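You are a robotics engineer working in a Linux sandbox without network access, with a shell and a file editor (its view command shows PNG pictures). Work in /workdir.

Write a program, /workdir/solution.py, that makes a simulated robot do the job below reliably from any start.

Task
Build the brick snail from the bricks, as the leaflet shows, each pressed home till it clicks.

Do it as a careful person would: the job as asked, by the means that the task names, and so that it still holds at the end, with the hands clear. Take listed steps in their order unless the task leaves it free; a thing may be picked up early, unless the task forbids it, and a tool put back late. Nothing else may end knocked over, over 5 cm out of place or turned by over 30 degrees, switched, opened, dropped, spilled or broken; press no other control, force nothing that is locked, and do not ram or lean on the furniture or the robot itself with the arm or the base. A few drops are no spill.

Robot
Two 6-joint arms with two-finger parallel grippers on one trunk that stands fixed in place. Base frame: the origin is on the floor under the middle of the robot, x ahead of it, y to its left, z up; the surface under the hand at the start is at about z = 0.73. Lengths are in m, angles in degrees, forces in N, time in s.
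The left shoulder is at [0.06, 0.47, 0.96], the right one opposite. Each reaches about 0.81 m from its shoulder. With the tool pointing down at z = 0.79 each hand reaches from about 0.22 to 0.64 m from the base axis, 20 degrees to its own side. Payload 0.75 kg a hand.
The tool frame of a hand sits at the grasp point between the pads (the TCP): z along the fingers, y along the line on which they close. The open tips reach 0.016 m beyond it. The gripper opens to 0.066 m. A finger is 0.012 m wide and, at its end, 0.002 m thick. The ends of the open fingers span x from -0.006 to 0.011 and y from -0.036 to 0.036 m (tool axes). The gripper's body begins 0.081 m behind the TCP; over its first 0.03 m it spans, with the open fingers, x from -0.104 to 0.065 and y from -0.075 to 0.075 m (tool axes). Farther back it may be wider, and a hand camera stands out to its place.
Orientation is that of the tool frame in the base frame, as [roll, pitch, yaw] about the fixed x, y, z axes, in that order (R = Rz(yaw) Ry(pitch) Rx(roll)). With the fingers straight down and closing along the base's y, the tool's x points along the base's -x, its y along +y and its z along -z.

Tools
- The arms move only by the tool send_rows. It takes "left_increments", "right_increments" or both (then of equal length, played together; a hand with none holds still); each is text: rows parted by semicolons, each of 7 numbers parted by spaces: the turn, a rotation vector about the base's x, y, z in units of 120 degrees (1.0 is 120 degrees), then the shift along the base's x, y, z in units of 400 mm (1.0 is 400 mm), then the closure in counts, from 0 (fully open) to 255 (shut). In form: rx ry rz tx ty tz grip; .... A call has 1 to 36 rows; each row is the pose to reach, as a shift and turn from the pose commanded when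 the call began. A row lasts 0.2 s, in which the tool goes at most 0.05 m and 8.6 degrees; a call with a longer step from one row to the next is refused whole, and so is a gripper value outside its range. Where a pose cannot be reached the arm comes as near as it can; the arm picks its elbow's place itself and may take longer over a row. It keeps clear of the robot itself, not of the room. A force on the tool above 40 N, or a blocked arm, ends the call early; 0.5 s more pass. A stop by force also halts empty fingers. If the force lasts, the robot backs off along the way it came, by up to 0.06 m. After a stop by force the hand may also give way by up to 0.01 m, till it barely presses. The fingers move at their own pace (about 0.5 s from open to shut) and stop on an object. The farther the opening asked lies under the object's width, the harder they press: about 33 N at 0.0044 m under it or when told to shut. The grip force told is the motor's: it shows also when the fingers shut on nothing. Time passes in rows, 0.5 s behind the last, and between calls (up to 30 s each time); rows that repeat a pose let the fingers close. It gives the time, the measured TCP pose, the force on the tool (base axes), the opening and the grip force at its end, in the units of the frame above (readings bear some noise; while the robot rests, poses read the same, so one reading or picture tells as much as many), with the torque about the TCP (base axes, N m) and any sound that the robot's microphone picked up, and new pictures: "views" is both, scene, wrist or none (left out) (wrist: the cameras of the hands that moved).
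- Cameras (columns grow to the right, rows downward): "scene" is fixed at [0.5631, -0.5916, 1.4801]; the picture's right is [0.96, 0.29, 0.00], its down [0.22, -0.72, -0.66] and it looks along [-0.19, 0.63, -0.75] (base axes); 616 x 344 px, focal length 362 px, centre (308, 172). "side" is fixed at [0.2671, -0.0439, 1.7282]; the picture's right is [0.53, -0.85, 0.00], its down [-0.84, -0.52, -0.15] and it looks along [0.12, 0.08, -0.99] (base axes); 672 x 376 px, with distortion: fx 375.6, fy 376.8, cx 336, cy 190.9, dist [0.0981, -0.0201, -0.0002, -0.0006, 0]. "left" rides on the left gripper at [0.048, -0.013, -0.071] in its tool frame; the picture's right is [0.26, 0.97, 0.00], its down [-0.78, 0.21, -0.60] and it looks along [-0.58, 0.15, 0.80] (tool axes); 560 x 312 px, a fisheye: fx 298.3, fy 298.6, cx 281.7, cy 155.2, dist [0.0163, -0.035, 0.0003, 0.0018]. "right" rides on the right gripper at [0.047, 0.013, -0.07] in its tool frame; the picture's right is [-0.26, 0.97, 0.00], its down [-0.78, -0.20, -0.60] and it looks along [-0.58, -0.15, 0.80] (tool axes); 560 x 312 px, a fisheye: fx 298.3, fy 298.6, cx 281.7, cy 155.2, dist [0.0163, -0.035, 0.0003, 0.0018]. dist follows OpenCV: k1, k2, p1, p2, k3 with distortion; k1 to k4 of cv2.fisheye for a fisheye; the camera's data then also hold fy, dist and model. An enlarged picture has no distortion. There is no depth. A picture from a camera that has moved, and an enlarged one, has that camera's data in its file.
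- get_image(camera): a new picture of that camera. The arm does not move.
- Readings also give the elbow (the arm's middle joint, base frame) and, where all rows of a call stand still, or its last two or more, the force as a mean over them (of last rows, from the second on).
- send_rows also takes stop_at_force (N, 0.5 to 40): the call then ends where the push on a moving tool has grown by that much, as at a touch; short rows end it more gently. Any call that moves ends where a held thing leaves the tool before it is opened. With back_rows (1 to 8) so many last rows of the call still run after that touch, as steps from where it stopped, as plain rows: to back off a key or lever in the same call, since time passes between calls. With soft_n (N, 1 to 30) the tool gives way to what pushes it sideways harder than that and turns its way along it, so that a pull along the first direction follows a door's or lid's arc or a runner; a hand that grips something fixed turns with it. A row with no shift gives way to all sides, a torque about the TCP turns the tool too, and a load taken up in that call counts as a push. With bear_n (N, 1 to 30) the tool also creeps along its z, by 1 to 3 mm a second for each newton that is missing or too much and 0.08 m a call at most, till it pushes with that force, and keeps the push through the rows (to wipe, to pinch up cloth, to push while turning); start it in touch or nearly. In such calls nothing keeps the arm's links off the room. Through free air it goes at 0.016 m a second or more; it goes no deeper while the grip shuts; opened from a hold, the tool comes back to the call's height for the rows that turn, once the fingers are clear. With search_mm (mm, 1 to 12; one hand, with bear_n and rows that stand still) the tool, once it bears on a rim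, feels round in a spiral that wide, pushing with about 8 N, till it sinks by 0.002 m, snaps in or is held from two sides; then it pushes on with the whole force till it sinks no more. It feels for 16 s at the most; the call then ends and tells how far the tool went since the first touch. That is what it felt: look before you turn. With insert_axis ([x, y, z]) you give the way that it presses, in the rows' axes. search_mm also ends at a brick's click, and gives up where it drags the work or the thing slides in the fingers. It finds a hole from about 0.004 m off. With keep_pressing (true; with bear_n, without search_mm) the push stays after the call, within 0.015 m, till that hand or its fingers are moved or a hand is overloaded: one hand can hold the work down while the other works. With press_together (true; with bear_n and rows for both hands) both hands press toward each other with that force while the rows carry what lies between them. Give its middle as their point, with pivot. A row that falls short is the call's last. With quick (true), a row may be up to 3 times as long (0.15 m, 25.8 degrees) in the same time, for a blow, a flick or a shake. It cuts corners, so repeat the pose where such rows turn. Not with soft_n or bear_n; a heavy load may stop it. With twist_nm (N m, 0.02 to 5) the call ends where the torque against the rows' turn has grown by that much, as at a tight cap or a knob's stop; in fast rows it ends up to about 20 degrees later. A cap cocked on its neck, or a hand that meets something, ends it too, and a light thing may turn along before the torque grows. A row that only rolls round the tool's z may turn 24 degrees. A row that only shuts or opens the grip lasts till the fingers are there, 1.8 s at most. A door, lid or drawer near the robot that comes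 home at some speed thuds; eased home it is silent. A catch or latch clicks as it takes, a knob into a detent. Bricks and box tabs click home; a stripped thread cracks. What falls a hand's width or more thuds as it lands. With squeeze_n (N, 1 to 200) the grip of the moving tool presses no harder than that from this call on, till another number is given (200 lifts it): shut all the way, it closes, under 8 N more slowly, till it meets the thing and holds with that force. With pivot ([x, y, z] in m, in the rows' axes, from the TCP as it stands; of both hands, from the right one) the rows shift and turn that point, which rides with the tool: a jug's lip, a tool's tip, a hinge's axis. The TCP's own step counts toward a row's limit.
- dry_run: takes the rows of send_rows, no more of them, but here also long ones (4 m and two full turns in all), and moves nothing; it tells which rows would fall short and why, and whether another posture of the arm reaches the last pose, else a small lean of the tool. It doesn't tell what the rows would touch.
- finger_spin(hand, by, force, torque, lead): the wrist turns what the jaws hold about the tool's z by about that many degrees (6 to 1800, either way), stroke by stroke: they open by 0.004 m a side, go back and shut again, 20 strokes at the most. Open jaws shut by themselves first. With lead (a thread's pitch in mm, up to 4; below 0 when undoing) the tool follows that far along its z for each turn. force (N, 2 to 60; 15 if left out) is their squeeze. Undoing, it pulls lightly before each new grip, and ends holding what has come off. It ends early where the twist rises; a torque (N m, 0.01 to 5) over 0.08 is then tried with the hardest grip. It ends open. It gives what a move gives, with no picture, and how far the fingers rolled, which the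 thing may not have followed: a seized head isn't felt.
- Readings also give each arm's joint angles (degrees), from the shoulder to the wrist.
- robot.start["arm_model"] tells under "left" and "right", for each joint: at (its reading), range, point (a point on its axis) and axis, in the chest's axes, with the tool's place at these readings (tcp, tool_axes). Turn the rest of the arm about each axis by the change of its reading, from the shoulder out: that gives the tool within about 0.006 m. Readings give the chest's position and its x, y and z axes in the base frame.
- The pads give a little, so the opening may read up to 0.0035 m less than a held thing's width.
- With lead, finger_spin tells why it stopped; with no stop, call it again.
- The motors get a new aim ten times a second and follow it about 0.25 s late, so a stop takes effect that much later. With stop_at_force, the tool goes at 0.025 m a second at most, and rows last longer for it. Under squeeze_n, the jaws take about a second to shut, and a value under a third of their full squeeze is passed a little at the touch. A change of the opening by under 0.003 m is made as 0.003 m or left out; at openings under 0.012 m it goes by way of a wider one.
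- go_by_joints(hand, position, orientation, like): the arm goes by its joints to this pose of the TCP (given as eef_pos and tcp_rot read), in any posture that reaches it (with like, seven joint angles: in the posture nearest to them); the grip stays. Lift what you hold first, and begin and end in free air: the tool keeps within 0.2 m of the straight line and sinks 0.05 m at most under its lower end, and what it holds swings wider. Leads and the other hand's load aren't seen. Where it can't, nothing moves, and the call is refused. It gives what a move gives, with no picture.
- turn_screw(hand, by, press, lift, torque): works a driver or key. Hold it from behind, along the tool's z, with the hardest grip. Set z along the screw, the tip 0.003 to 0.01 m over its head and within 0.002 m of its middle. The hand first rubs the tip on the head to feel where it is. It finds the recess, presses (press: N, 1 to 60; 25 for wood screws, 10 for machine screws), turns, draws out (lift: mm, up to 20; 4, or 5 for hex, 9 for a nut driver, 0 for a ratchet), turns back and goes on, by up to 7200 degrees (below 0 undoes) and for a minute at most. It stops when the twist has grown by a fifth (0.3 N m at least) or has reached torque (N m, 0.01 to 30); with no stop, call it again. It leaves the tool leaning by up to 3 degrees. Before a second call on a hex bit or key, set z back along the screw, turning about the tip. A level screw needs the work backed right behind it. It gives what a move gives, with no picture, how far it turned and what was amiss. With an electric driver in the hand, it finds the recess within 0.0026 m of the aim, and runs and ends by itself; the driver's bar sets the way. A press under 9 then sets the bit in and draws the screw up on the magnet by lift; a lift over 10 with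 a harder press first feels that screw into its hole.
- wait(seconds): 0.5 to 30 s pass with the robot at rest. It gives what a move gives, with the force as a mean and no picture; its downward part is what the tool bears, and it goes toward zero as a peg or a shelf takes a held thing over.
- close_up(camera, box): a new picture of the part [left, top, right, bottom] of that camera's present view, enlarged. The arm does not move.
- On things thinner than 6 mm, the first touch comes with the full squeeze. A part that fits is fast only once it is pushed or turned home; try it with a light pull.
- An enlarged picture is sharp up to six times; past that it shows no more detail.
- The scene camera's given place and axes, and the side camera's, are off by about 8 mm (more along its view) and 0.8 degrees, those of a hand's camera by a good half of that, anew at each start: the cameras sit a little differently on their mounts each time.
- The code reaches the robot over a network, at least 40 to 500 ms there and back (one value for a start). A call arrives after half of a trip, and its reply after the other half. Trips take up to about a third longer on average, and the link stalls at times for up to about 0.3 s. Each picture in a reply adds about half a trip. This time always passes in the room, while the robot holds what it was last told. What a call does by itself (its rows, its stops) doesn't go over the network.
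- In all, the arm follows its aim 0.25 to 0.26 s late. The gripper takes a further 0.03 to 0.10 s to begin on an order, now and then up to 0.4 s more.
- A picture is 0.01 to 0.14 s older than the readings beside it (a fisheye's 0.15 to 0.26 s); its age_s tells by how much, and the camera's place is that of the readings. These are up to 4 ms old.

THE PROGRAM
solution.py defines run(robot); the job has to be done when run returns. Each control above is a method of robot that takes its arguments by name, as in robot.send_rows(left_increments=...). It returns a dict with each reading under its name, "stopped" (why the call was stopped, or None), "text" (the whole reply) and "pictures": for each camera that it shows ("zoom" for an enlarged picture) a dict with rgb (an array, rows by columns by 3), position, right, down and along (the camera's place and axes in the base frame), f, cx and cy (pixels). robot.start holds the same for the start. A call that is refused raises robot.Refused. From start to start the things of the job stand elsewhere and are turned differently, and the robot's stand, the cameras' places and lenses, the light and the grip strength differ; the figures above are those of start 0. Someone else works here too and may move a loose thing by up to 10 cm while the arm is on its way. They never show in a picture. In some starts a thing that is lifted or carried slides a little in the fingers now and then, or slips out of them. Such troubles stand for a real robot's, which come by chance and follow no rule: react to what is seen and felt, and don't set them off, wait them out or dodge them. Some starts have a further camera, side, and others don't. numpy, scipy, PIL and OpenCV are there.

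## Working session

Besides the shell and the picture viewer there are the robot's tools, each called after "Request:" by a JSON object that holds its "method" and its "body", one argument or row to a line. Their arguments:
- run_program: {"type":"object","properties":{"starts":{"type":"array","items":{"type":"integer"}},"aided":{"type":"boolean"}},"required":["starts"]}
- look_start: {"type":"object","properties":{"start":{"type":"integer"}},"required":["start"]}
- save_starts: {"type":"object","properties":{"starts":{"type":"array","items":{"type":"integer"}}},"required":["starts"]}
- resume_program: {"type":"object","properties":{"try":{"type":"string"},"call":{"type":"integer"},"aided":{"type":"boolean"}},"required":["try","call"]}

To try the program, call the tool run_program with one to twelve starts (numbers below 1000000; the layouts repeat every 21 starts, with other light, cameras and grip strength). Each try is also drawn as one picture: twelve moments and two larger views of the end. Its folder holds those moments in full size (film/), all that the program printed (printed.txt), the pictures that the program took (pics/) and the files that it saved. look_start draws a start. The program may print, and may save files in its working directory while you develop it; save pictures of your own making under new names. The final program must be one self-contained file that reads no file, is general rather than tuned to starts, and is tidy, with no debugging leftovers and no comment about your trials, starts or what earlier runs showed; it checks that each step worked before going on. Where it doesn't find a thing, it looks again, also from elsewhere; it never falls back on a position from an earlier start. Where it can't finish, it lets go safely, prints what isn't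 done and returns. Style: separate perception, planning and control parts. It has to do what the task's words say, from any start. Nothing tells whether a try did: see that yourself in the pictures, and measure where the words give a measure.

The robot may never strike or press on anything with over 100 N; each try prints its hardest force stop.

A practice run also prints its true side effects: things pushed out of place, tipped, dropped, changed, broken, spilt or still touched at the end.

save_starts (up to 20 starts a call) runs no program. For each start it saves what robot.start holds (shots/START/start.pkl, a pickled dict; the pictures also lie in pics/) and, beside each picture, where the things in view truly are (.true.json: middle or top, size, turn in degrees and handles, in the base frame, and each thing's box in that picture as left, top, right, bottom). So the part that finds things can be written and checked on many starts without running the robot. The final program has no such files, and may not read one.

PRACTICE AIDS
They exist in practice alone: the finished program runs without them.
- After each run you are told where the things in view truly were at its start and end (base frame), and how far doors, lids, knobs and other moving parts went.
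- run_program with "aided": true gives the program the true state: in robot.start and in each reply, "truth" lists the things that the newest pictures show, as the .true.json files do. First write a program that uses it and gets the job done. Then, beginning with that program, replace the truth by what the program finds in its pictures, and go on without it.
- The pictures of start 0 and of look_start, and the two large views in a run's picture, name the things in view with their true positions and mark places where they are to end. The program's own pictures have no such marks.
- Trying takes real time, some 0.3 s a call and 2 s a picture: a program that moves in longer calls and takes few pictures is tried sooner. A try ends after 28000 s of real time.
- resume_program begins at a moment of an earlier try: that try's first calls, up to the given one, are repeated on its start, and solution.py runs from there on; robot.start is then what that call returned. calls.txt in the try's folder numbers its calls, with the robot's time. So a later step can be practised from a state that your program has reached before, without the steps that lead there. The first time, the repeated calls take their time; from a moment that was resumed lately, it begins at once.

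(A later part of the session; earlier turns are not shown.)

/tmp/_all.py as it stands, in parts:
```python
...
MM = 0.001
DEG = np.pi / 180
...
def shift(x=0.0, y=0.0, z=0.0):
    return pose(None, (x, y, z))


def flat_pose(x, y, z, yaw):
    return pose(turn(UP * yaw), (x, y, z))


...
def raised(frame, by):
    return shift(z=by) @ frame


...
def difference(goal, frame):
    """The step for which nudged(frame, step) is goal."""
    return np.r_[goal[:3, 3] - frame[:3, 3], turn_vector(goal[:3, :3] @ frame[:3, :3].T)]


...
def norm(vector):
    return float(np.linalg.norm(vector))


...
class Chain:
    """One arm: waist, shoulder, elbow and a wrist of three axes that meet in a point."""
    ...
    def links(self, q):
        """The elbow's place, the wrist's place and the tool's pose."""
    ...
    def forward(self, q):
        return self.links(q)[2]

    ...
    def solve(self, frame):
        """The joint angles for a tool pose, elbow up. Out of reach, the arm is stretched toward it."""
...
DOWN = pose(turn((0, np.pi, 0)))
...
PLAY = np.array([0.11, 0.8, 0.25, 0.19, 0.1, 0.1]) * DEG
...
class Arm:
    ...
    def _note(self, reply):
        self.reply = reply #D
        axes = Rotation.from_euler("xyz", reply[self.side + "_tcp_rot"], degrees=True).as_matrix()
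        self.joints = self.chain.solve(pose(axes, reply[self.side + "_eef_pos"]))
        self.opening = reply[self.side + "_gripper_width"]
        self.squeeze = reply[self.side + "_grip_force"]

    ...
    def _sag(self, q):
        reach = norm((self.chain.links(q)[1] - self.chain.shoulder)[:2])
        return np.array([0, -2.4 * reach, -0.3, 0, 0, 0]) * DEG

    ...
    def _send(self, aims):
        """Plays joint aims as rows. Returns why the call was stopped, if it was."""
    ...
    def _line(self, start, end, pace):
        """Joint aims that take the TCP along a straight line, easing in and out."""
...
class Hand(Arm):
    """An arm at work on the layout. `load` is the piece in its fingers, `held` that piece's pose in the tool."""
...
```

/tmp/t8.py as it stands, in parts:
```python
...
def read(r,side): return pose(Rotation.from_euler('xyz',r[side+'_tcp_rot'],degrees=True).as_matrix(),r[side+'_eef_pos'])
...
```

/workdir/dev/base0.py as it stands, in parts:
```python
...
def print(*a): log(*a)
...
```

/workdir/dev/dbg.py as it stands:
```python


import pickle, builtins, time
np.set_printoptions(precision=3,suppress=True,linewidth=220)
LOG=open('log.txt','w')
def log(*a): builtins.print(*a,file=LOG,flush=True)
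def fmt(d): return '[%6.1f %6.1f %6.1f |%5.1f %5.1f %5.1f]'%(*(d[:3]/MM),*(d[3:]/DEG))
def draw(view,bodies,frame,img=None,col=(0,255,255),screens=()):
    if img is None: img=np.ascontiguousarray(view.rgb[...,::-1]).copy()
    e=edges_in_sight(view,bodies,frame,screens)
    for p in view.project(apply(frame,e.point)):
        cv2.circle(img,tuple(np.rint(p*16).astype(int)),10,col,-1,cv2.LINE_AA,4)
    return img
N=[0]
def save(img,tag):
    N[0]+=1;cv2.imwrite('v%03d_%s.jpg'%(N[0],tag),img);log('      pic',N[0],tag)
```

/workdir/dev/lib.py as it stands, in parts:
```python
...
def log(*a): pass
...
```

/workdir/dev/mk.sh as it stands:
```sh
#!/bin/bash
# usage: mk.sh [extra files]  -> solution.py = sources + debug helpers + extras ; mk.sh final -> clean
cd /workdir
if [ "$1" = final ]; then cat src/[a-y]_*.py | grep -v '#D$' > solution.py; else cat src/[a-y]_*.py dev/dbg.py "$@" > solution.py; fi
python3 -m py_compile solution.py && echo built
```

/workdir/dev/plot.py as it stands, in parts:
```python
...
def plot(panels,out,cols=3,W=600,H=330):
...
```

View /tmp/m.png

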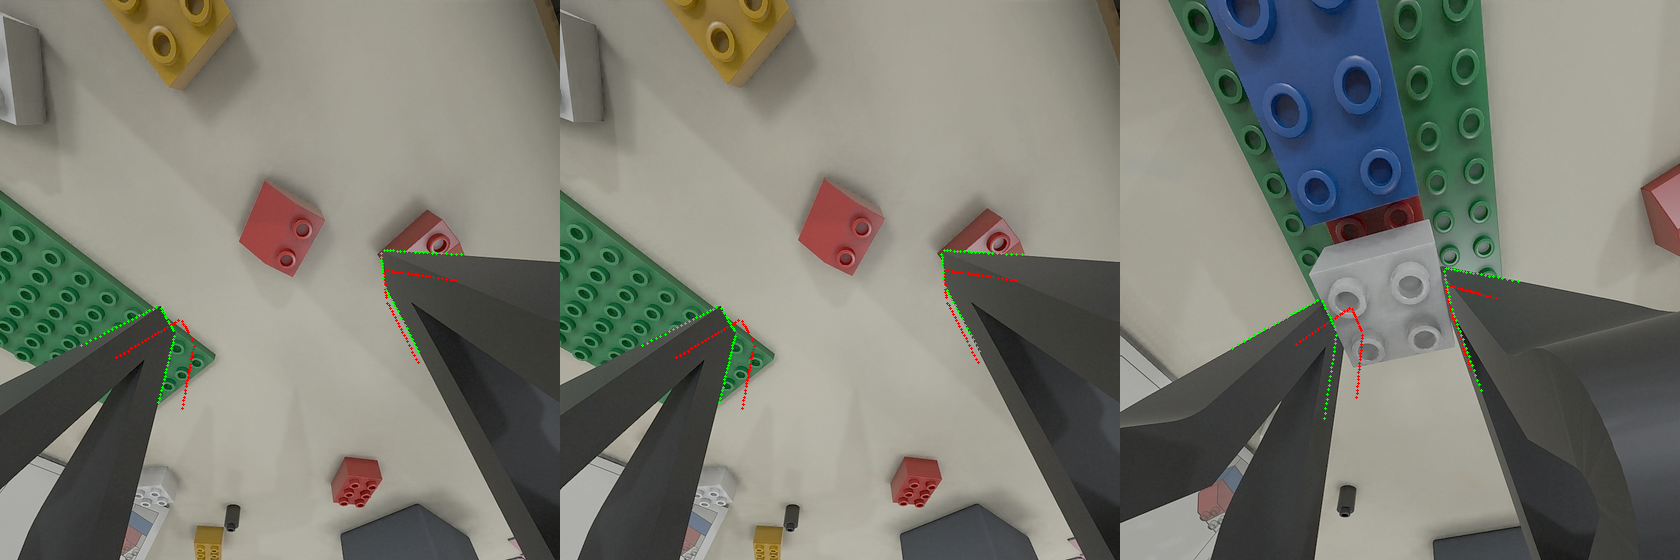

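```bash
cd /workdir; cat > dev/e_id.py <<'E'
def run(robot):
    arm=Hand(robot,'right');other=Hand(robot,'left');other.go(other.ready)
    rng=np.random.default_rng(2);C=arm.chain;L=[]
    def go(goal,pace,hold):
        last,at=arm.aim,arm.joints;q=C.solve(goal)
        lag=np.clip(last-at-arm._sag(at),-PLAY,PLAY)
        lead=np.where(np.abs(q-at)>0.04*DEG,PLAY*np.sign(q-at),lag)
        taut=last+lead-lag
        aims=arm._line(last,taut,1.)+arm._line(taut,q+arm._sag(q)+lead,pace)
        arm._send(aims);j1=arm.joints.copy();f=arm.reply['right_ft_force']
        if hold: arm._note(robot.wait(seconds=1))
        L.append(dict(at=at,q=q,aims=np.array([last]+aims),j=j1,j2=arm.joints.copy(),pace=pace,f=f,read=arm.reply['right_joint angles']))
    for k in range(22):
        r=rng.uniform(.33,.57);b=rng.uniform(20,55)*DEG;roll=rng.uniform(-120,120)*DEG
        g=flat_pose(.06+r*np.cos(b),-.47+r*np.sin(b),.9,b+roll)@DOWN
        go(g,1,k%2)
        g=raised(g,-.03);go(g,.5,k%2)
        for i in range(4):
            d=rng.normal(size=3)*.004;go(shift(*d)@g,rng.choice([1,.3,.1]),k%4==0)
    pickle.dump((L,C.__dict__),open('log.pkl','wb'))
E
dev/mk.sh dev/e_id.py
```

```text
built
```

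Request:
{"method": "run_program", "body": {
  "starts": [8,9],
  "aided": true
}}

```text
start 8: the program ran to its end; ended at 311 s after 180 calls; force stops 0; side effects: none; picture: runs/018_start8/film.png
truly, at the start (base frame, m): green base plate middle [0.424, -0.16, 0.735], turned -93.0 degrees; yellow two-by-two sloped brick middle [0.252, -0.399, 0.742], turned -126.0 degrees; yellow two-by-four brick middle [0.259, -0.186, 0.742], turned 82.0 degrees; yellow two-by-four brick middle [0.533, -0.301, 0.742], turned -61.0 degrees; red two-by-three brick middle [0.405, 0.122, 0.742], turned 34.0 degrees; white two-by-three brick middle [0.37, -0.43, 0.742], turned -36.0 degrees; yellow two-by-two brick middle [0.528, -0.066, 0.742], turned 86.0 degrees; white two-by-two brick middle [0.544, -0.009, 0.742], turned -36.0 degrees; blue two-by-four brick middle [0.293, -0.289, 0.742], turned 147.0 degrees; red two-by-two sloped brick middle [0.289, -0.09, 0.742], turned -73.0 degrees; white two-by-two brick middle [0.323, -0.214, 0.742], turned -65.0 degrees; red two-by-two sloped brick middle [0.246, -0.026, 0.742], turned 92.0 degrees; yellow two-by-three brick middle [0.614, 0.107, 0.742], turned 37.0 degrees; black round brick middle [0.272, 0.055, 0.742], turned -81.0 degrees; black round brick middle [0.541, 0.083, 0.742], turned -65.0 degrees; sticker middle [0.381, 0.275, 0.805], turned -90.0 degrees
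truly, at the end (base frame, m): green base plate middle [0.424, -0.16, 0.735], turned -93.0 degrees; yellow two-by-two sloped brick middle [0.252, -0.399, 0.742], turned -126.0 degrees; yellow two-by-four brick middle [0.259, -0.186, 0.742], turned 82.0 degrees; yellow two-by-four brick middle [0.533, -0.301, 0.742], turned -61.0 degrees; red two-by-three brick middle [0.405, 0.122, 0.742], turned 34.0 degrees; white two-by-three brick middle [0.37, -0.43, 0.742], turned -36.0 degrees; yellow two-by-two brick middle [0.528, -0.066, 0.742], turned 86.0 degrees; white two-by-two brick middle [0.544, -0.009, 0.742], turned -36.0 degrees; blue two-by-four brick middle [0.293, -0.289, 0.742], turned 147.0 degrees; red two-by-two sloped brick middle [0.289, -0.09, 0.742], turned -73.0 degrees; white two-by-two brick middle [0.323, -0.214, 0.742], turned -65.0 degrees; red two-by-two sloped brick middle [0.246, -0.026, 0.742], turned 92.0 degrees; yellow two-by-three brick middle [0.614, 0.107, 0.742], turned 37.0 degrees; black round brick middle [0.272, 0.055, 0.742], turned -81.0 degrees; black round brick middle [0.541, 0.083, 0.742], turned -65.0 degrees; brick snail leaflet middle [0.679, -0.18, 0.863], turned -90.0 degrees

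start 9: the program ran to its end; ended at 292 s after 180 calls; force stops 0; side effects: none; picture: runs/018_start9/film.png
truly, at the start (base frame, m): green base plate middle [0.491, 0.038, 0.735], turned 164.0 degrees; yellow two-by-two sloped brick middle [0.328, 0.11, 0.742], turned -66.0 degrees; yellow two-by-four brick middle [0.406, 0.21, 0.742], turned -171.0 degrees; yellow two-by-four brick middle [0.56, -0.16, 0.742], turned -83.0 degrees; red two-by-three brick middle [0.446, -0.164, 0.742], turned 129.0 degrees; white two-by-three brick middle [0.329, -0.237, 0.742], turned 76.0 degrees; yellow two-by-two brick middle [0.39, 0.348, 0.742], turned 86.0 degrees; white two-by-two brick middle [0.316, 0.285, 0.742], turned 132.0 degrees; blue two-by-four brick middle [0.446, -0.332, 0.742], turned 7.0 degrees; red two-by-two sloped brick middle [0.373, -0.096, 0.742], turned -90.0 degrees; white two-by-two brick middle [0.569, -0.277, 0.742], turned -33.0 degrees; red two-by-two sloped brick middle [0.578, 0.162, 0.742], turned -3.0 degrees; yellow two-by-three brick middle [0.332, 0.205, 0.742], turned -179.0 degrees; black round brick middle [0.625, 0.3, 0.742], turned 143.0 degrees; black round brick middle [0.324, 0.043, 0.742], turned -162.0 degrees; sticker middle [0.481, 0.425, 0.805], turned -90.0 degrees
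truly, at the end (base frame, m): green base plate middle [0.491, 0.038, 0.735], turned 164.0 degrees; yellow two-by-two sloped brick middle [0.328, 0.11, 0.742], turned -66.0 degrees; yellow two-by-four brick middle [0.406, 0.21, 0.742], turned -171.0 degrees; yellow two-by-four brick middle [0.56, -0.16, 0.742], turned -83.0 degrees; red two-by-three brick middle [0.446, -0.164, 0.742], turned 129.0 degrees; white two-by-three brick middle [0.329, -0.237, 0.742], turned 76.0 degrees; yellow two-by-two brick middle [0.39, 0.348, 0.742], turned 86.0 degrees; white two-by-two brick middle [0.316, 0.285, 0.742], turned 132.0 degrees; blue two-by-four brick middle [0.446, -0.332, 0.742], turned 7.0 degrees; red two-by-two sloped brick middle [0.373, -0.096, 0.742], turned -90.0 degrees; white two-by-two brick middle [0.569, -0.277, 0.742], turned -33.0 degrees; red two-by-two sloped brick middle [0.578, 0.162, 0.742], turned -3.0 degrees; yellow two-by-three brick middle [0.332, 0.205, 0.742], turned -179.0 degrees; black round brick middle [0.625, 0.3, 0.742], turned 143.0 degrees; black round brick middle [0.324, 0.043, 0.742], turned -162.0 degrees; sticker middle [0.481, 0.425, 0.805], turned -90.0 degrees
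```

```bash
cd /workdir; cat > /tmp/a.py <<'E'
exec(open('/workdir/dev/lib.py').read())
P=[]
for s in(8,9):
    L,c=pickle.load(open(f'runs/018_start{s}/log.pkl','rb'));C=Chain.__new__(Chain);C.__dict__=c
    E=np.array([l['j']-l['q'] for l in L])/DEG;X=np.array([difference(C.forward(l['j']),C.forward(l['q'])) for l in L])
    print('settle',np.abs(np.array([l['j2']-l['j'] for l in L])).max(0)/DEG)
    if s==8:
        for i in range(6): P.append(('joint %d err'%i,[E[:,i]]))
    P+= [('xyz err %d'%s,[X[:,0]/MM,X[:,1]/MM,X[:,2]/MM])]
    r=np.array([norm((C.links(l['q'])[1]-C.shoulder)[:2]) for l in L]);P.append(('r',[r]))
plot(P,'/tmp/m.png',2,800,200)
E
python3 /tmp/a.py
```

```text
settle [0.249 0.164 0.465 0.161 0.271 0.327]
settle [0.07  0.287 0.471 0.309 0.514 0.248]
```

View /tmp/m.png

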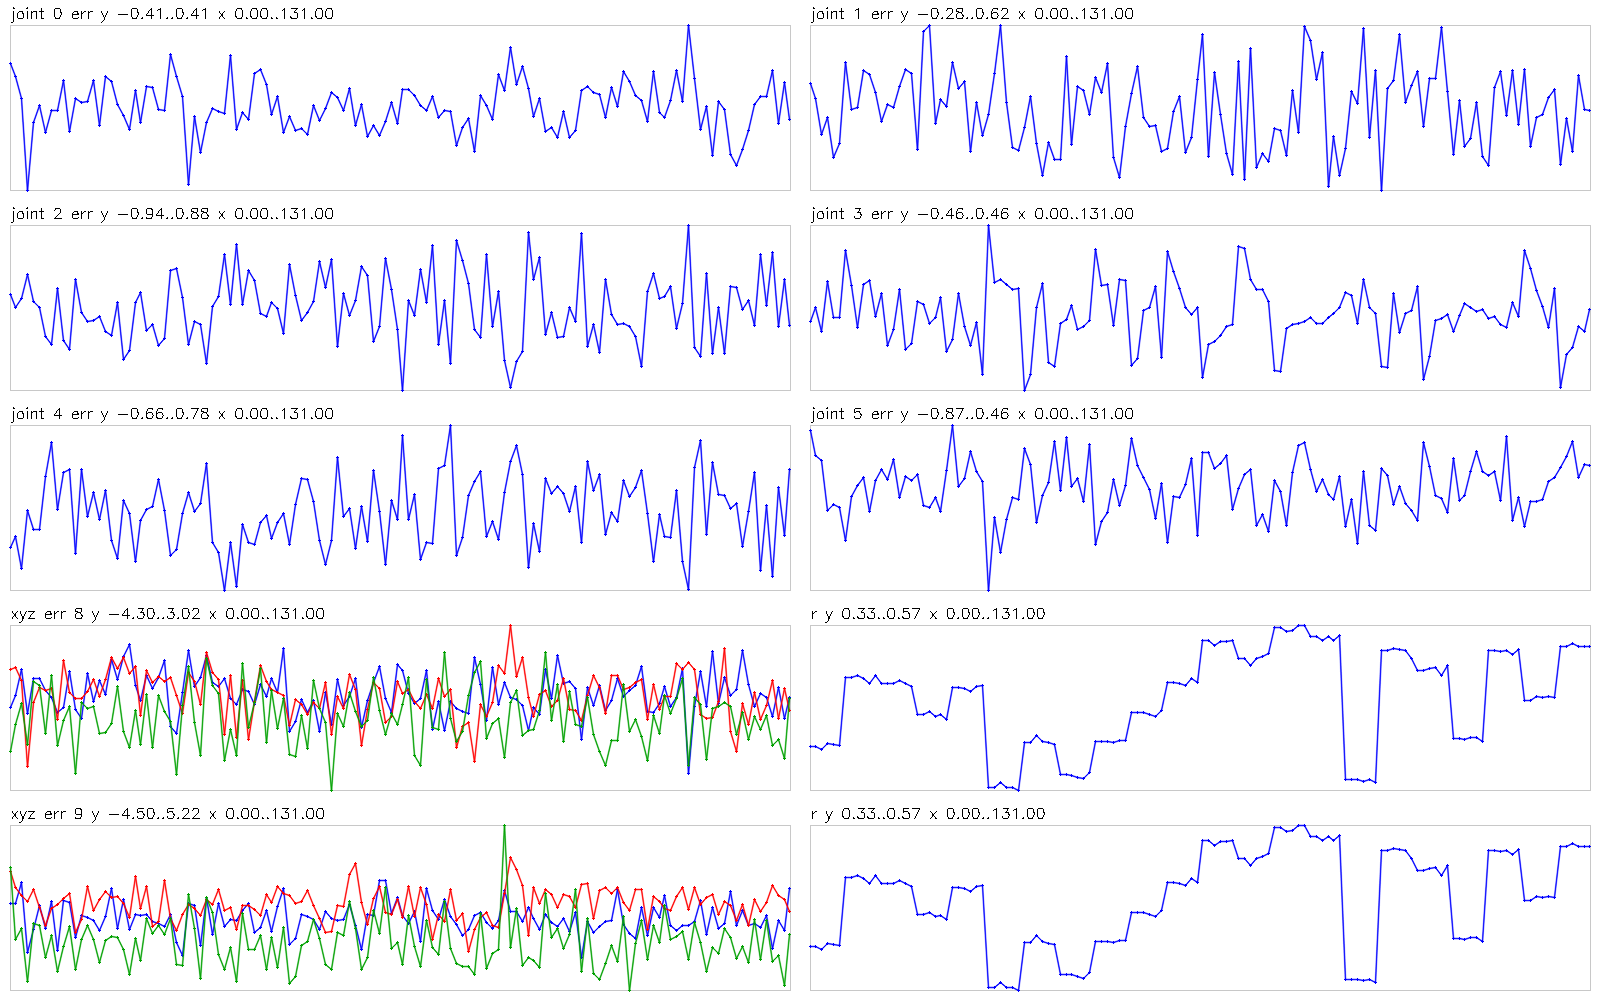

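```bash
cd /workdir; cat > /tmp/a.py <<'E'
exec(open('/workdir/dev/lib.py').read())
P=[]
for s in(8,9):
    L,c=pickle.load(open(f'runs/018_start{s}/log.pkl','rb'));C=Chain.__new__(Chain);C.__dict__=c
    Q=np.array([l['q'] for l in L]);J=np.array([l['j'] for l in L]);J2=np.array([l['j2'] for l in L]);A=np.array([l['aims'][-1] for l in L]);D=Q-np.array([l['at'] for l in L])
    r=np.array([norm((C.links(q)[1]-C.shoulder)[:2]) for q in Q]);held=(J!=J2).any(1);pace=np.array([l['pace'] for l in L]);long=np.arange(len(L))%6
    print('settle rms by type',[np.round(np.sqrt(((J2-J)[held&m]**2).mean(0))/DEG,2) for m in(long==0,long==1,long>1)])
    for i in range(6):
        y=(A-J)[:,i]/DEG;m=(np.abs(D[:,i])>.15*DEG)
        X=np.c_[np.sign(D[:,i]),np.ones(len(L)),r-.45,np.sign(D[:,i])*(r-.45)]
        b=np.linalg.lstsq(X[m],y[m],rcond=None)[0];print(s,i,b,'res %.2f'%(y-X@b)[m].std(),[round((y-X@b)[m&k].std(),2) for k in(long==0,long==1,long>1)])
        if s==8: P.append(('aim-j vs dq %d'%i,[(np.arcsinh(D[k,i]/DEG*2),y[k]) for k in (pace==1,pace==.5,pace<.4)]))
plot(P,'/tmp/m.png',3,530,330)
E
python3 /tmp/a.py
```

```text
settle rms by type [array([0.04, 0.09, 0.17, 0.03, 0.12, 0.11]), array([0.01, 0.06, 0.16, 0.02, 0.13, 0.03]), array([0.05, 0.06, 0.08, 0.04, 0.06, 0.07])]
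8 0 [ 0.114  0.004 -0.504 -0.319] res 0.13 [np.float64(0.16), np.float64(0.07), np.float64(0.11)]
8 1 [ 0.79  -1.256 -2.67   1.497] res 0.19 [np.float64(0.21), np.float64(0.15), np.float64(0.19)]
8 2 [ 0.44  -0.308  0.304  0.587] res 0.32 [np.float64(0.44), np.float64(0.22), np.float64(0.3)]
8 3 [ 0.298 -0.023  0.352  0.65 ] res 0.15 [np.float64(0.23), np.float64(0.15), np.float64(0.11)]
8 4 [ 0.225  0.005 -0.797  0.421] res 0.28 [np.float64(0.38), np.float64(0.21), np.float64(0.26)]
8 5 [ 0.205  0.059 -0.744 -0.478] res 0.20 [np.float64(0.25), np.float64(0.11), np.float64(0.19)]
settle rms by type [array([0.03, 0.13, 0.2 , 0.04, 0.1 , 0.08]), array([0.03, 0.05, 0.17, 0.11, 0.18, 0.09]), array([0.02, 0.06, 0.09, 0.02, 0.09, 0.06])]
9 0 [ 0.178 -0.094  0.027 -0.253] res 0.12 [np.float64(0.14), np.float64(0.07), np.float64(0.12)]
9 1 [ 0.786 -1.319 -2.86   1.784] res 0.17 [np.float64(0.16), np.float64(0.18), np.float64(0.16)]
9 2 [ 0.47  -0.312  0.513  0.871] res 0.28 [np.float64(0.25), np.float64(0.31), np.float64(0.27)]
9 3 [0.235 0.003 0.205 0.203] res 0.16 [np.float64(0.24), np.float64(0.17), np.float64(0.13)]
9 4 [ 0.204  0.098 -0.922  0.5  ] res 0.29 [np.float64(0.2), np.float64(0.35), np.float64(0.29)]
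9 5 [ 0.215 -0.079  0.063 -0.344] res 0.19 [np.float64(0.27), np.float64(0.11), np.float64(0.18)]
```

View /tmp/m.png

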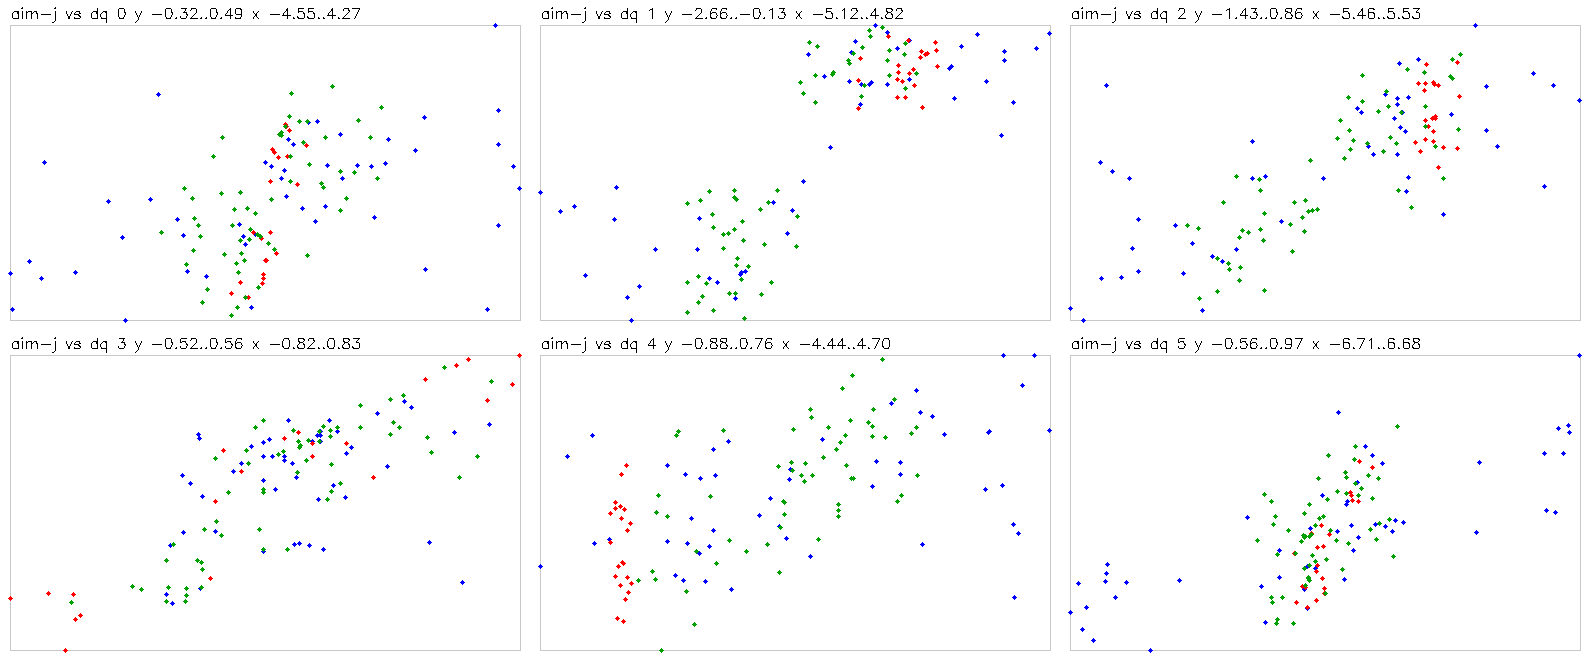

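```bash
cd /workdir && ls -la . src dev runs | head -120 && wc -l src/*.py
```

```text
.:
total 104
drwxr-xr-x  9 agent agent  4096 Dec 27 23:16 .
drwxr-xr-x 22 root  root   4096 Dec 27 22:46 ..
drwxr-xr-x  2 agent agent  4096 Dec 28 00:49 __pycache__
drwxr-xr-x  2 agent agent  4096 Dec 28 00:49 dev
drwxr-xr-x  2 agent agent  4096 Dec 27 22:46 pics
drwxr-xr-x 32 agent agent  4096 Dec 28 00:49 runs
drwxr-xr-x 42 agent agent  4096 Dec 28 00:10 shots
-rw-r--r--  1 agent agent 67555 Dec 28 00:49 solution.py
drwxr-xr-x  2 agent agent  4096 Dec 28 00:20 src
drwxr-xr-x  3 agent agent  4096 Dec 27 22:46 start0

dev:
total 140
drwxr-xr-x 2 agent agent  4096 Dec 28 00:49 .
drwxr-xr-x 9 agent agent  4096 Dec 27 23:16 ..
-rw-r--r-- 1 agent agent  1529 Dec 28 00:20 aid.py
-rw-r--r-- 1 agent agent  1702 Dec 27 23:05 base0.py
-rw-r--r-- 1 agent agent  5376 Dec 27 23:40 base1.py
-rw-r--r-- 1 agent agent   692 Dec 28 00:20 dbg.py
-rw-r--r-- 1 agent agent  2253 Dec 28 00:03 e_coll.py
-rw-r--r-- 1 agent agent   485 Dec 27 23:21 e_fing.py
-rw-r--r-- 1 agent agent  1636 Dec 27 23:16 e_fric.py
-rw-r--r-- 1 agent agent  1557 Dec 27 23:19 e_fric2.py
-rw-r--r-- 1 agent agent  1109 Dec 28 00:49 e_id.py
-rw-r--r-- 1 agent agent  1306 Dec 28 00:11 e_lock.py
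-rw-r--r-- 1 agent agent  1086 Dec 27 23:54 e_rep.py
-rw-r--r-- 1 agent agent  2125 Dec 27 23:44 e_snap.py
-rw-r--r-- 1 agent agent 54601 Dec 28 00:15 layouts.pkl
-rw-r--r-- 1 agent agent  2247 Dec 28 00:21 lib.py
-rwxr-xr-x 1 agent agent   309 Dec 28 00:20 mk.sh
-rw-r--r-- 1 agent agent   555 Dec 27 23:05 mont.py
-rw-r--r-- 1 agent agent  1084 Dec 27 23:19 plot.py
-rw-r--r-- 1 agent agent  1391 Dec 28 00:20 simplan.py

runs:
total 136
drwxr-xr-x 32 agent agent  4096 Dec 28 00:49 .
drwxr-xr-x  9 agent agent  4096 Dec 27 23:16 ..
drwxr-xr-x  4 agent agent  4096 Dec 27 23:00 002_start0
drwxr-xr-x  4 agent agent  4096 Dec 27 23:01 003_start7
drwxr-xr-x  4 agent agent  4096 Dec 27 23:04 004_start8
drwxr-xr-x  4 agent agent  4096 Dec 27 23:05 005_start8
drwxr-xr-x  4 agent agent  4096 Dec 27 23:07 006_start8
drwxr-xr-x  4 agent agent  4096 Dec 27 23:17 007_start13
drwxr-xr-x  4 agent agent  4096 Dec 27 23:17 007_start3
drwxr-xr-x  4 agent agent  4096 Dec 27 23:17 007_start8
drwxr-xr-x  4 agent agent  4096 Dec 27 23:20 008_start13
drwxr-xr-x  4 agent agent  4096 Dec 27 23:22 009_start3
drwxr-xr-x  4 agent agent  4096 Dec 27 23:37 010_start12
drwxr-xr-x  4 agent agent  4096 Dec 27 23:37 010_start13
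drwxr-xr-x  4 agent agent  4096 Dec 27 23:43 011_start12
drwxr-xr-x  4 agent agent  4096 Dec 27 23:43 011_start8
drwxr-xr-x  4 agent agent  4096 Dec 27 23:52 012_start12
drwxr-xr-x  4 agent agent  4096 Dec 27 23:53 012_start8
drwxr-xr-x  4 agent agent  4096 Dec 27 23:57 013_start8
drwxr-xr-x  4 agent agent  4096 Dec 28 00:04 014_start0
drwxr-xr-x  4 agent agent  4096 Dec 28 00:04 014_start1
drwxr-xr-x  4 agent agent  4096 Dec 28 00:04 014_start13
drwxr-xr-x  4 agent agent  4096 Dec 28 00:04 014_start16
drwxr-xr-x  4 agent agent  4096 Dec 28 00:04 014_start17
drwxr-xr-x  4 agent agent  4096 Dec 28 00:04 014_start2
drwxr-xr-x  4 agent agent  4096 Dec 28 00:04 014_start7
drwxr-xr-x  4 agent agent  4096 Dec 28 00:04 014_start9
drwxr-xr-x  4 agent agent  4096 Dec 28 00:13 016_start0
drwxr-xr-x  4 agent agent  4096 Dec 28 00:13 016_start1
drwxr-xr-x  4 agent agent 12288 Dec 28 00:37 017_start8
drwxr-xr-x  4 agent agent  4096 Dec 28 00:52 018_start8
drwxr-xr-x  4 agent agent  4096 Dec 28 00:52 018_start9

src:
total 88
drwxr-xr-x 2 agent agent  4096 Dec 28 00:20 .
drwxr-xr-x 9 agent agent  4096 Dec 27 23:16 ..
-rw-r--r-- 1 agent agent  2576 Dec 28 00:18 a_geometry.py
-rw-r--r-- 1 agent agent  6045 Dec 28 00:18 b_shapes.py
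-rw-r--r-- 1 agent agent 10436 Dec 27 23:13 c_tracking.py
-rw-r--r-- 1 agent agent  3955 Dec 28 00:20 d_hand_eye.py
-rw-r--r-- 1 agent agent  2805 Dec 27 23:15 f_kinematics.py
-rw-r--r-- 1 agent agent 13492 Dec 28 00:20 g_plans.py
-rw-r--r-- 1 agent agent  9448 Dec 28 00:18 h_arm.py
-rw-r--r-- 1 agent agent 11899 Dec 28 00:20 i_hand.py
-rw-r--r-- 1 agent agent  5098 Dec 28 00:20 k_job.py
  104 src/a_geometry.py
  136 src/b_shapes.py
  191 src/c_tracking.py
   80 src/d_hand_eye.py
   55 src/f_kinematics.py
  258 src/g_plans.py
  182 src/h_arm.py
  243 src/i_hand.py
  126 src/k_job.py
 1375 total
```

```bash
cd /workdir && cat src/a_geometry.py src/b_shapes.py
```

```text
"""Builds the brick snail of the leaflet with two soft arms, guided by the hand cameras."""
import itertools
from collections import namedtuple
from dataclasses import dataclass

import cv2
import numpy as np
from scipy.spatial import ConvexHull
from scipy.spatial.transform import Rotation

cv2.setNumThreads(1)

# ======================================================================================
# Geometry. Poses are 4x4 matrices; lengths are in metres, angles in radians.
# ======================================================================================

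MM = 0.001
DEG = np.pi / 180
UP = np.array([0.0, 0.0, 1.0])
TABLE = 0.73


def pose(rotation=None, place=(0, 0, 0)):
    out = np.eye(4)
    if rotation is not None:
        out[:3, :3] = rotation
    out[:3, 3] = place
    return out


def turn(vector):
    return cv2.Rodrigues(np.array(vector, float))[0]


def turn_vector(rotation):
    return Rotation.from_matrix(rotation[:3, :3]).as_rotvec()


def shift(x=0.0, y=0.0, z=0.0):
    return pose(None, (x, y, z))


def flat_pose(x, y, z, yaw):
    return pose(turn(UP * yaw), (x, y, z))


def levelled(frame, z=TABLE):
    return flat_pose(frame[0, 3], frame[1, 3], z, yaw_of(frame))


def raised(frame, by):
    return shift(z=by) @ frame


def inverse(frame):
    rotation = frame[:3, :3].T
    return pose(rotation, -rotation @ frame[:3, 3])


def apply(frame, points):
    return np.asarray(points) @ frame[:3, :3].T + frame[:3, 3]


def nudged(frame, step):
    """The frame after a shift and a turn about its own origin, both in the outer axes."""
    return pose(turn(step[3:]) @ frame[:3, :3], frame[:3, 3] + step[:3])


def difference(goal, frame):
    """The step for which nudged(frame, step) is goal."""
    return np.r_[goal[:3, 3] - frame[:3, 3], turn_vector(goal[:3, :3] @ frame[:3, :3].T)]


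def yaw_of(frame):
    return np.arctan2(frame[1, 0] - frame[0, 1], frame[0, 0] + frame[1, 1])


def tilt_of(frame):
    return np.arccos(np.clip(frame[2, 2], -1, 1))


def apart(a, b):
    """The level distance between two poses."""
    return norm(a[:2, 3] - b[:2, 3])


def wrap(angle, period=2 * np.pi):
    return (angle + period / 2) % period - period / 2


def norm(vector):
    return float(np.linalg.norm(vector))


def unit(vectors):
    return vectors / (np.linalg.norm(vectors, axis=-1, keepdims=True) + 1e-12)


def covariance(across, upward, tilt, yaw):
    return np.diag(np.array([across, across, upward, tilt, tilt, yaw]) ** 2)


def box_corners(low, high):
    return np.array(list(itertools.product(*zip(low, high))), float)


# ======================================================================================
# The parts. A part's frame is in the middle of its underside, x along it, z up.
# ======================================================================================

PITCH = 16 * MM
BRICK_HEIGHT = 19.2 * MM
PLATE_HEIGHT = 6.4 * MM
STUD_HEIGHT = 4.4 * MM
STUD_OUTER = 4.6 * MM
STUD_INNER = 2.95 * MM
SLOPE_LIP = 7.4 * MM
SEAM = 0.2 * MM


class Shape:
    """A convex body with hollow studs on top, and points along the edges that show."""

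    def __init__(self, corners, studs=(), spacing=2.5 * MM, rim_points=12):
        self.corners = np.array(corners, float)
        self.studs = np.array(studs, float).reshape(-1, 3)
        self.planes = self._planes()
        rows = self._body_edges(spacing) + self._stud_edges(rim_points)
        self.point, self.along, self.face_a, self.face_b, self.polarity = map(np.array, zip(*rows))
        self.on_stud = self.polarity != 0
        # Creases too blunt to show count only where they form the outline.
        self.sharp = self.on_stud | ((self.face_a * self.face_b).sum(1) < 0.8)

    def _planes(self):
        planes = []
        for plane in ConvexHull(self.corners).equations:
            if not any(np.allclose(plane, other, atol=1e-6) for other in planes):
                planes.append(plane)
        return np.array(planes)

    def _body_edges(self, spacing):
        on_plane = np.abs(self.corners @ self.planes[:, :3].T + self.planes[:, 3]) < 1e-6
        rows = []
        for i, j in itertools.combinations(range(len(self.corners)), 2):
            faces = self.planes[on_plane[i] & on_plane[j], :3]
            if len(faces) == 2:
                start, span = self.corners[i], self.corners[j] - self.corners[i]
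                count = max(1, round(norm(span) / spacing))
                rows += [(start + span * (k + 0.5) / count, unit(span), *faces, 0) for k in range(count)]
        return rows

    def _stud_edges(self, count):
        """A stud's rim is lighter than its hole and than the ground round it."""
        rows = []
        for stud, k in itertools.product(self.studs, range(count)):
            angle = 2 * np.pi * (k + 0.5) / count
            outward = np.array([np.cos(angle), np.sin(angle), 0])
            rows.append((stud + STUD_INNER * outward, np.cross(UP, outward), UP, UP, 1))
            rows.append((stud + STUD_OUTER * outward, np.cross(UP, outward), UP, UP, -1))
        return rows

    def facing(self, eye):
        """Which edge points face an eye at this place, given in the shape's frame."""
        sight = eye - self.point
        a, b = (sight * self.face_a).sum(1) > 0, (sight * self.face_b).sum(1) > 0
        return np.where(self.sharp, a | b, a ^ b)

    def hides(self, eye, points, margin=0.0):
        """Which points lie behind the body as seen from the eye; all in the shape's frame."""
        gap = self.planes[:, :3] @ eye + self.planes[:, 3] - margin
        rate = (points - eye) @ self.planes[:, :3].T
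        reach = -gap / np.where(np.abs(rate) < 1e-12, 1e-12, rate)
        enters = np.where(rate < 0, reach, 0).max(1)
        leaves = np.where(rate >= 0, reach, 1).min(1)
        return enters < np.minimum(leaves, 1)


class Kind(Shape):
    """One kind of part. Turned by a multiple of `symmetry` about z it looks the same."""

    def __init__(self, form, columns, rows=2, height=BRICK_HEIGHT):
        self.form, self.columns, self.height = form, columns, height
        self.half = np.array([columns, rows]) * PITCH / 2 - SEAM
        x, y = self.half
        grid = [(PITCH * (i - (columns - 1) / 2), PITCH * (j - (rows - 1) / 2), height + STUD_HEIGHT)
                for i in range(columns) for j in range(rows)]
        corners = box_corners((-x, -y, 0), (x, y, height))
        self.symmetry = np.pi / 2 if columns == rows else np.pi
        if form == "slope":
            outline = [(x, 0), (-x, 0), (-x, height), (0, height), (x, SLOPE_LIP)]
            corners = [(u, side, z) for u, z in outline for side in (-y, y)]
            grid = [stud for stud in grid if stud[0] < 0]
            self.symmetry = 2 * np.pi
        elif form == "round":
            angles = np.arange(20) * np.pi / 10
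            corners = [(x * np.cos(a), x * np.sin(a), z) for a in angles for z in (0, height)]
            self.symmetry = 0
        super().__init__(corners, grid, rim_points=8 if form == "plate" else 16)
        self.alone = [(self, np.eye(4))]

    def twins(self, steps=12):
        """The turns that leave the part looking the same."""
        return [flat_pose(0, 0, 0, yaw) for yaw in np.arange(0, 2 * np.pi - 1e-6, self.symmetry or 2 * np.pi / steps)]


PLATE = Kind("plate", 12, 6, PLATE_HEIGHT)
TWO, THREE, FOUR = Kind("brick", 2), Kind("brick", 3), Kind("brick", 4)
SLOPE = Kind("slope", 2)
ROUND = Kind("round", 1, 1)


@dataclass(eq=False)
class Piece:
    colour: str
    kind: Kind
    pose: np.ndarray

    def matches(self, other):
        return self.colour == other.colour and self.kind is other.kind

    def __str__(self):
        size = "" if self.kind is ROUND else f"2x{self.kind.columns} "
        return f"{self.colour} {size}{self.kind.form}"


def seat(colour, kind, layer, column, row=2.5, yaw=0.0):
    """A brick's place in the plate's frame; `column` is the first one that it covers."""
    x, y = (column + (kind.columns - 1) / 2 - 5.5) * PITCH, (row - 2.5) * PITCH
    return Piece(colour, kind, flat_pose(x, y, PLATE_HEIGHT + layer * BRICK_HEIGHT, yaw))


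# The leaflet's steps 2 to 7, one to a line. Step 1 is the bare plate.
LEAFLET = [
    seat("yellow", FOUR, 0, 7), seat("yellow", FOUR, 0, 3), seat("yellow", SLOPE, 0, 1, yaw=np.pi),
    seat("red", THREE, 1, 2), seat("white", THREE, 1, 5), seat("yellow", TWO, 1, 9),
    seat("blue", FOUR, 2, 4), seat("white", TWO, 2, 2),
    seat("red", SLOPE, 3, 2, yaw=np.pi), seat("white", TWO, 3, 4), seat("red", SLOPE, 3, 6),
    seat("yellow", THREE, 2, 9),
    seat("black", ROUND, 3, 11, row=2), seat("black", ROUND, 3, 11, row=3),
]
```

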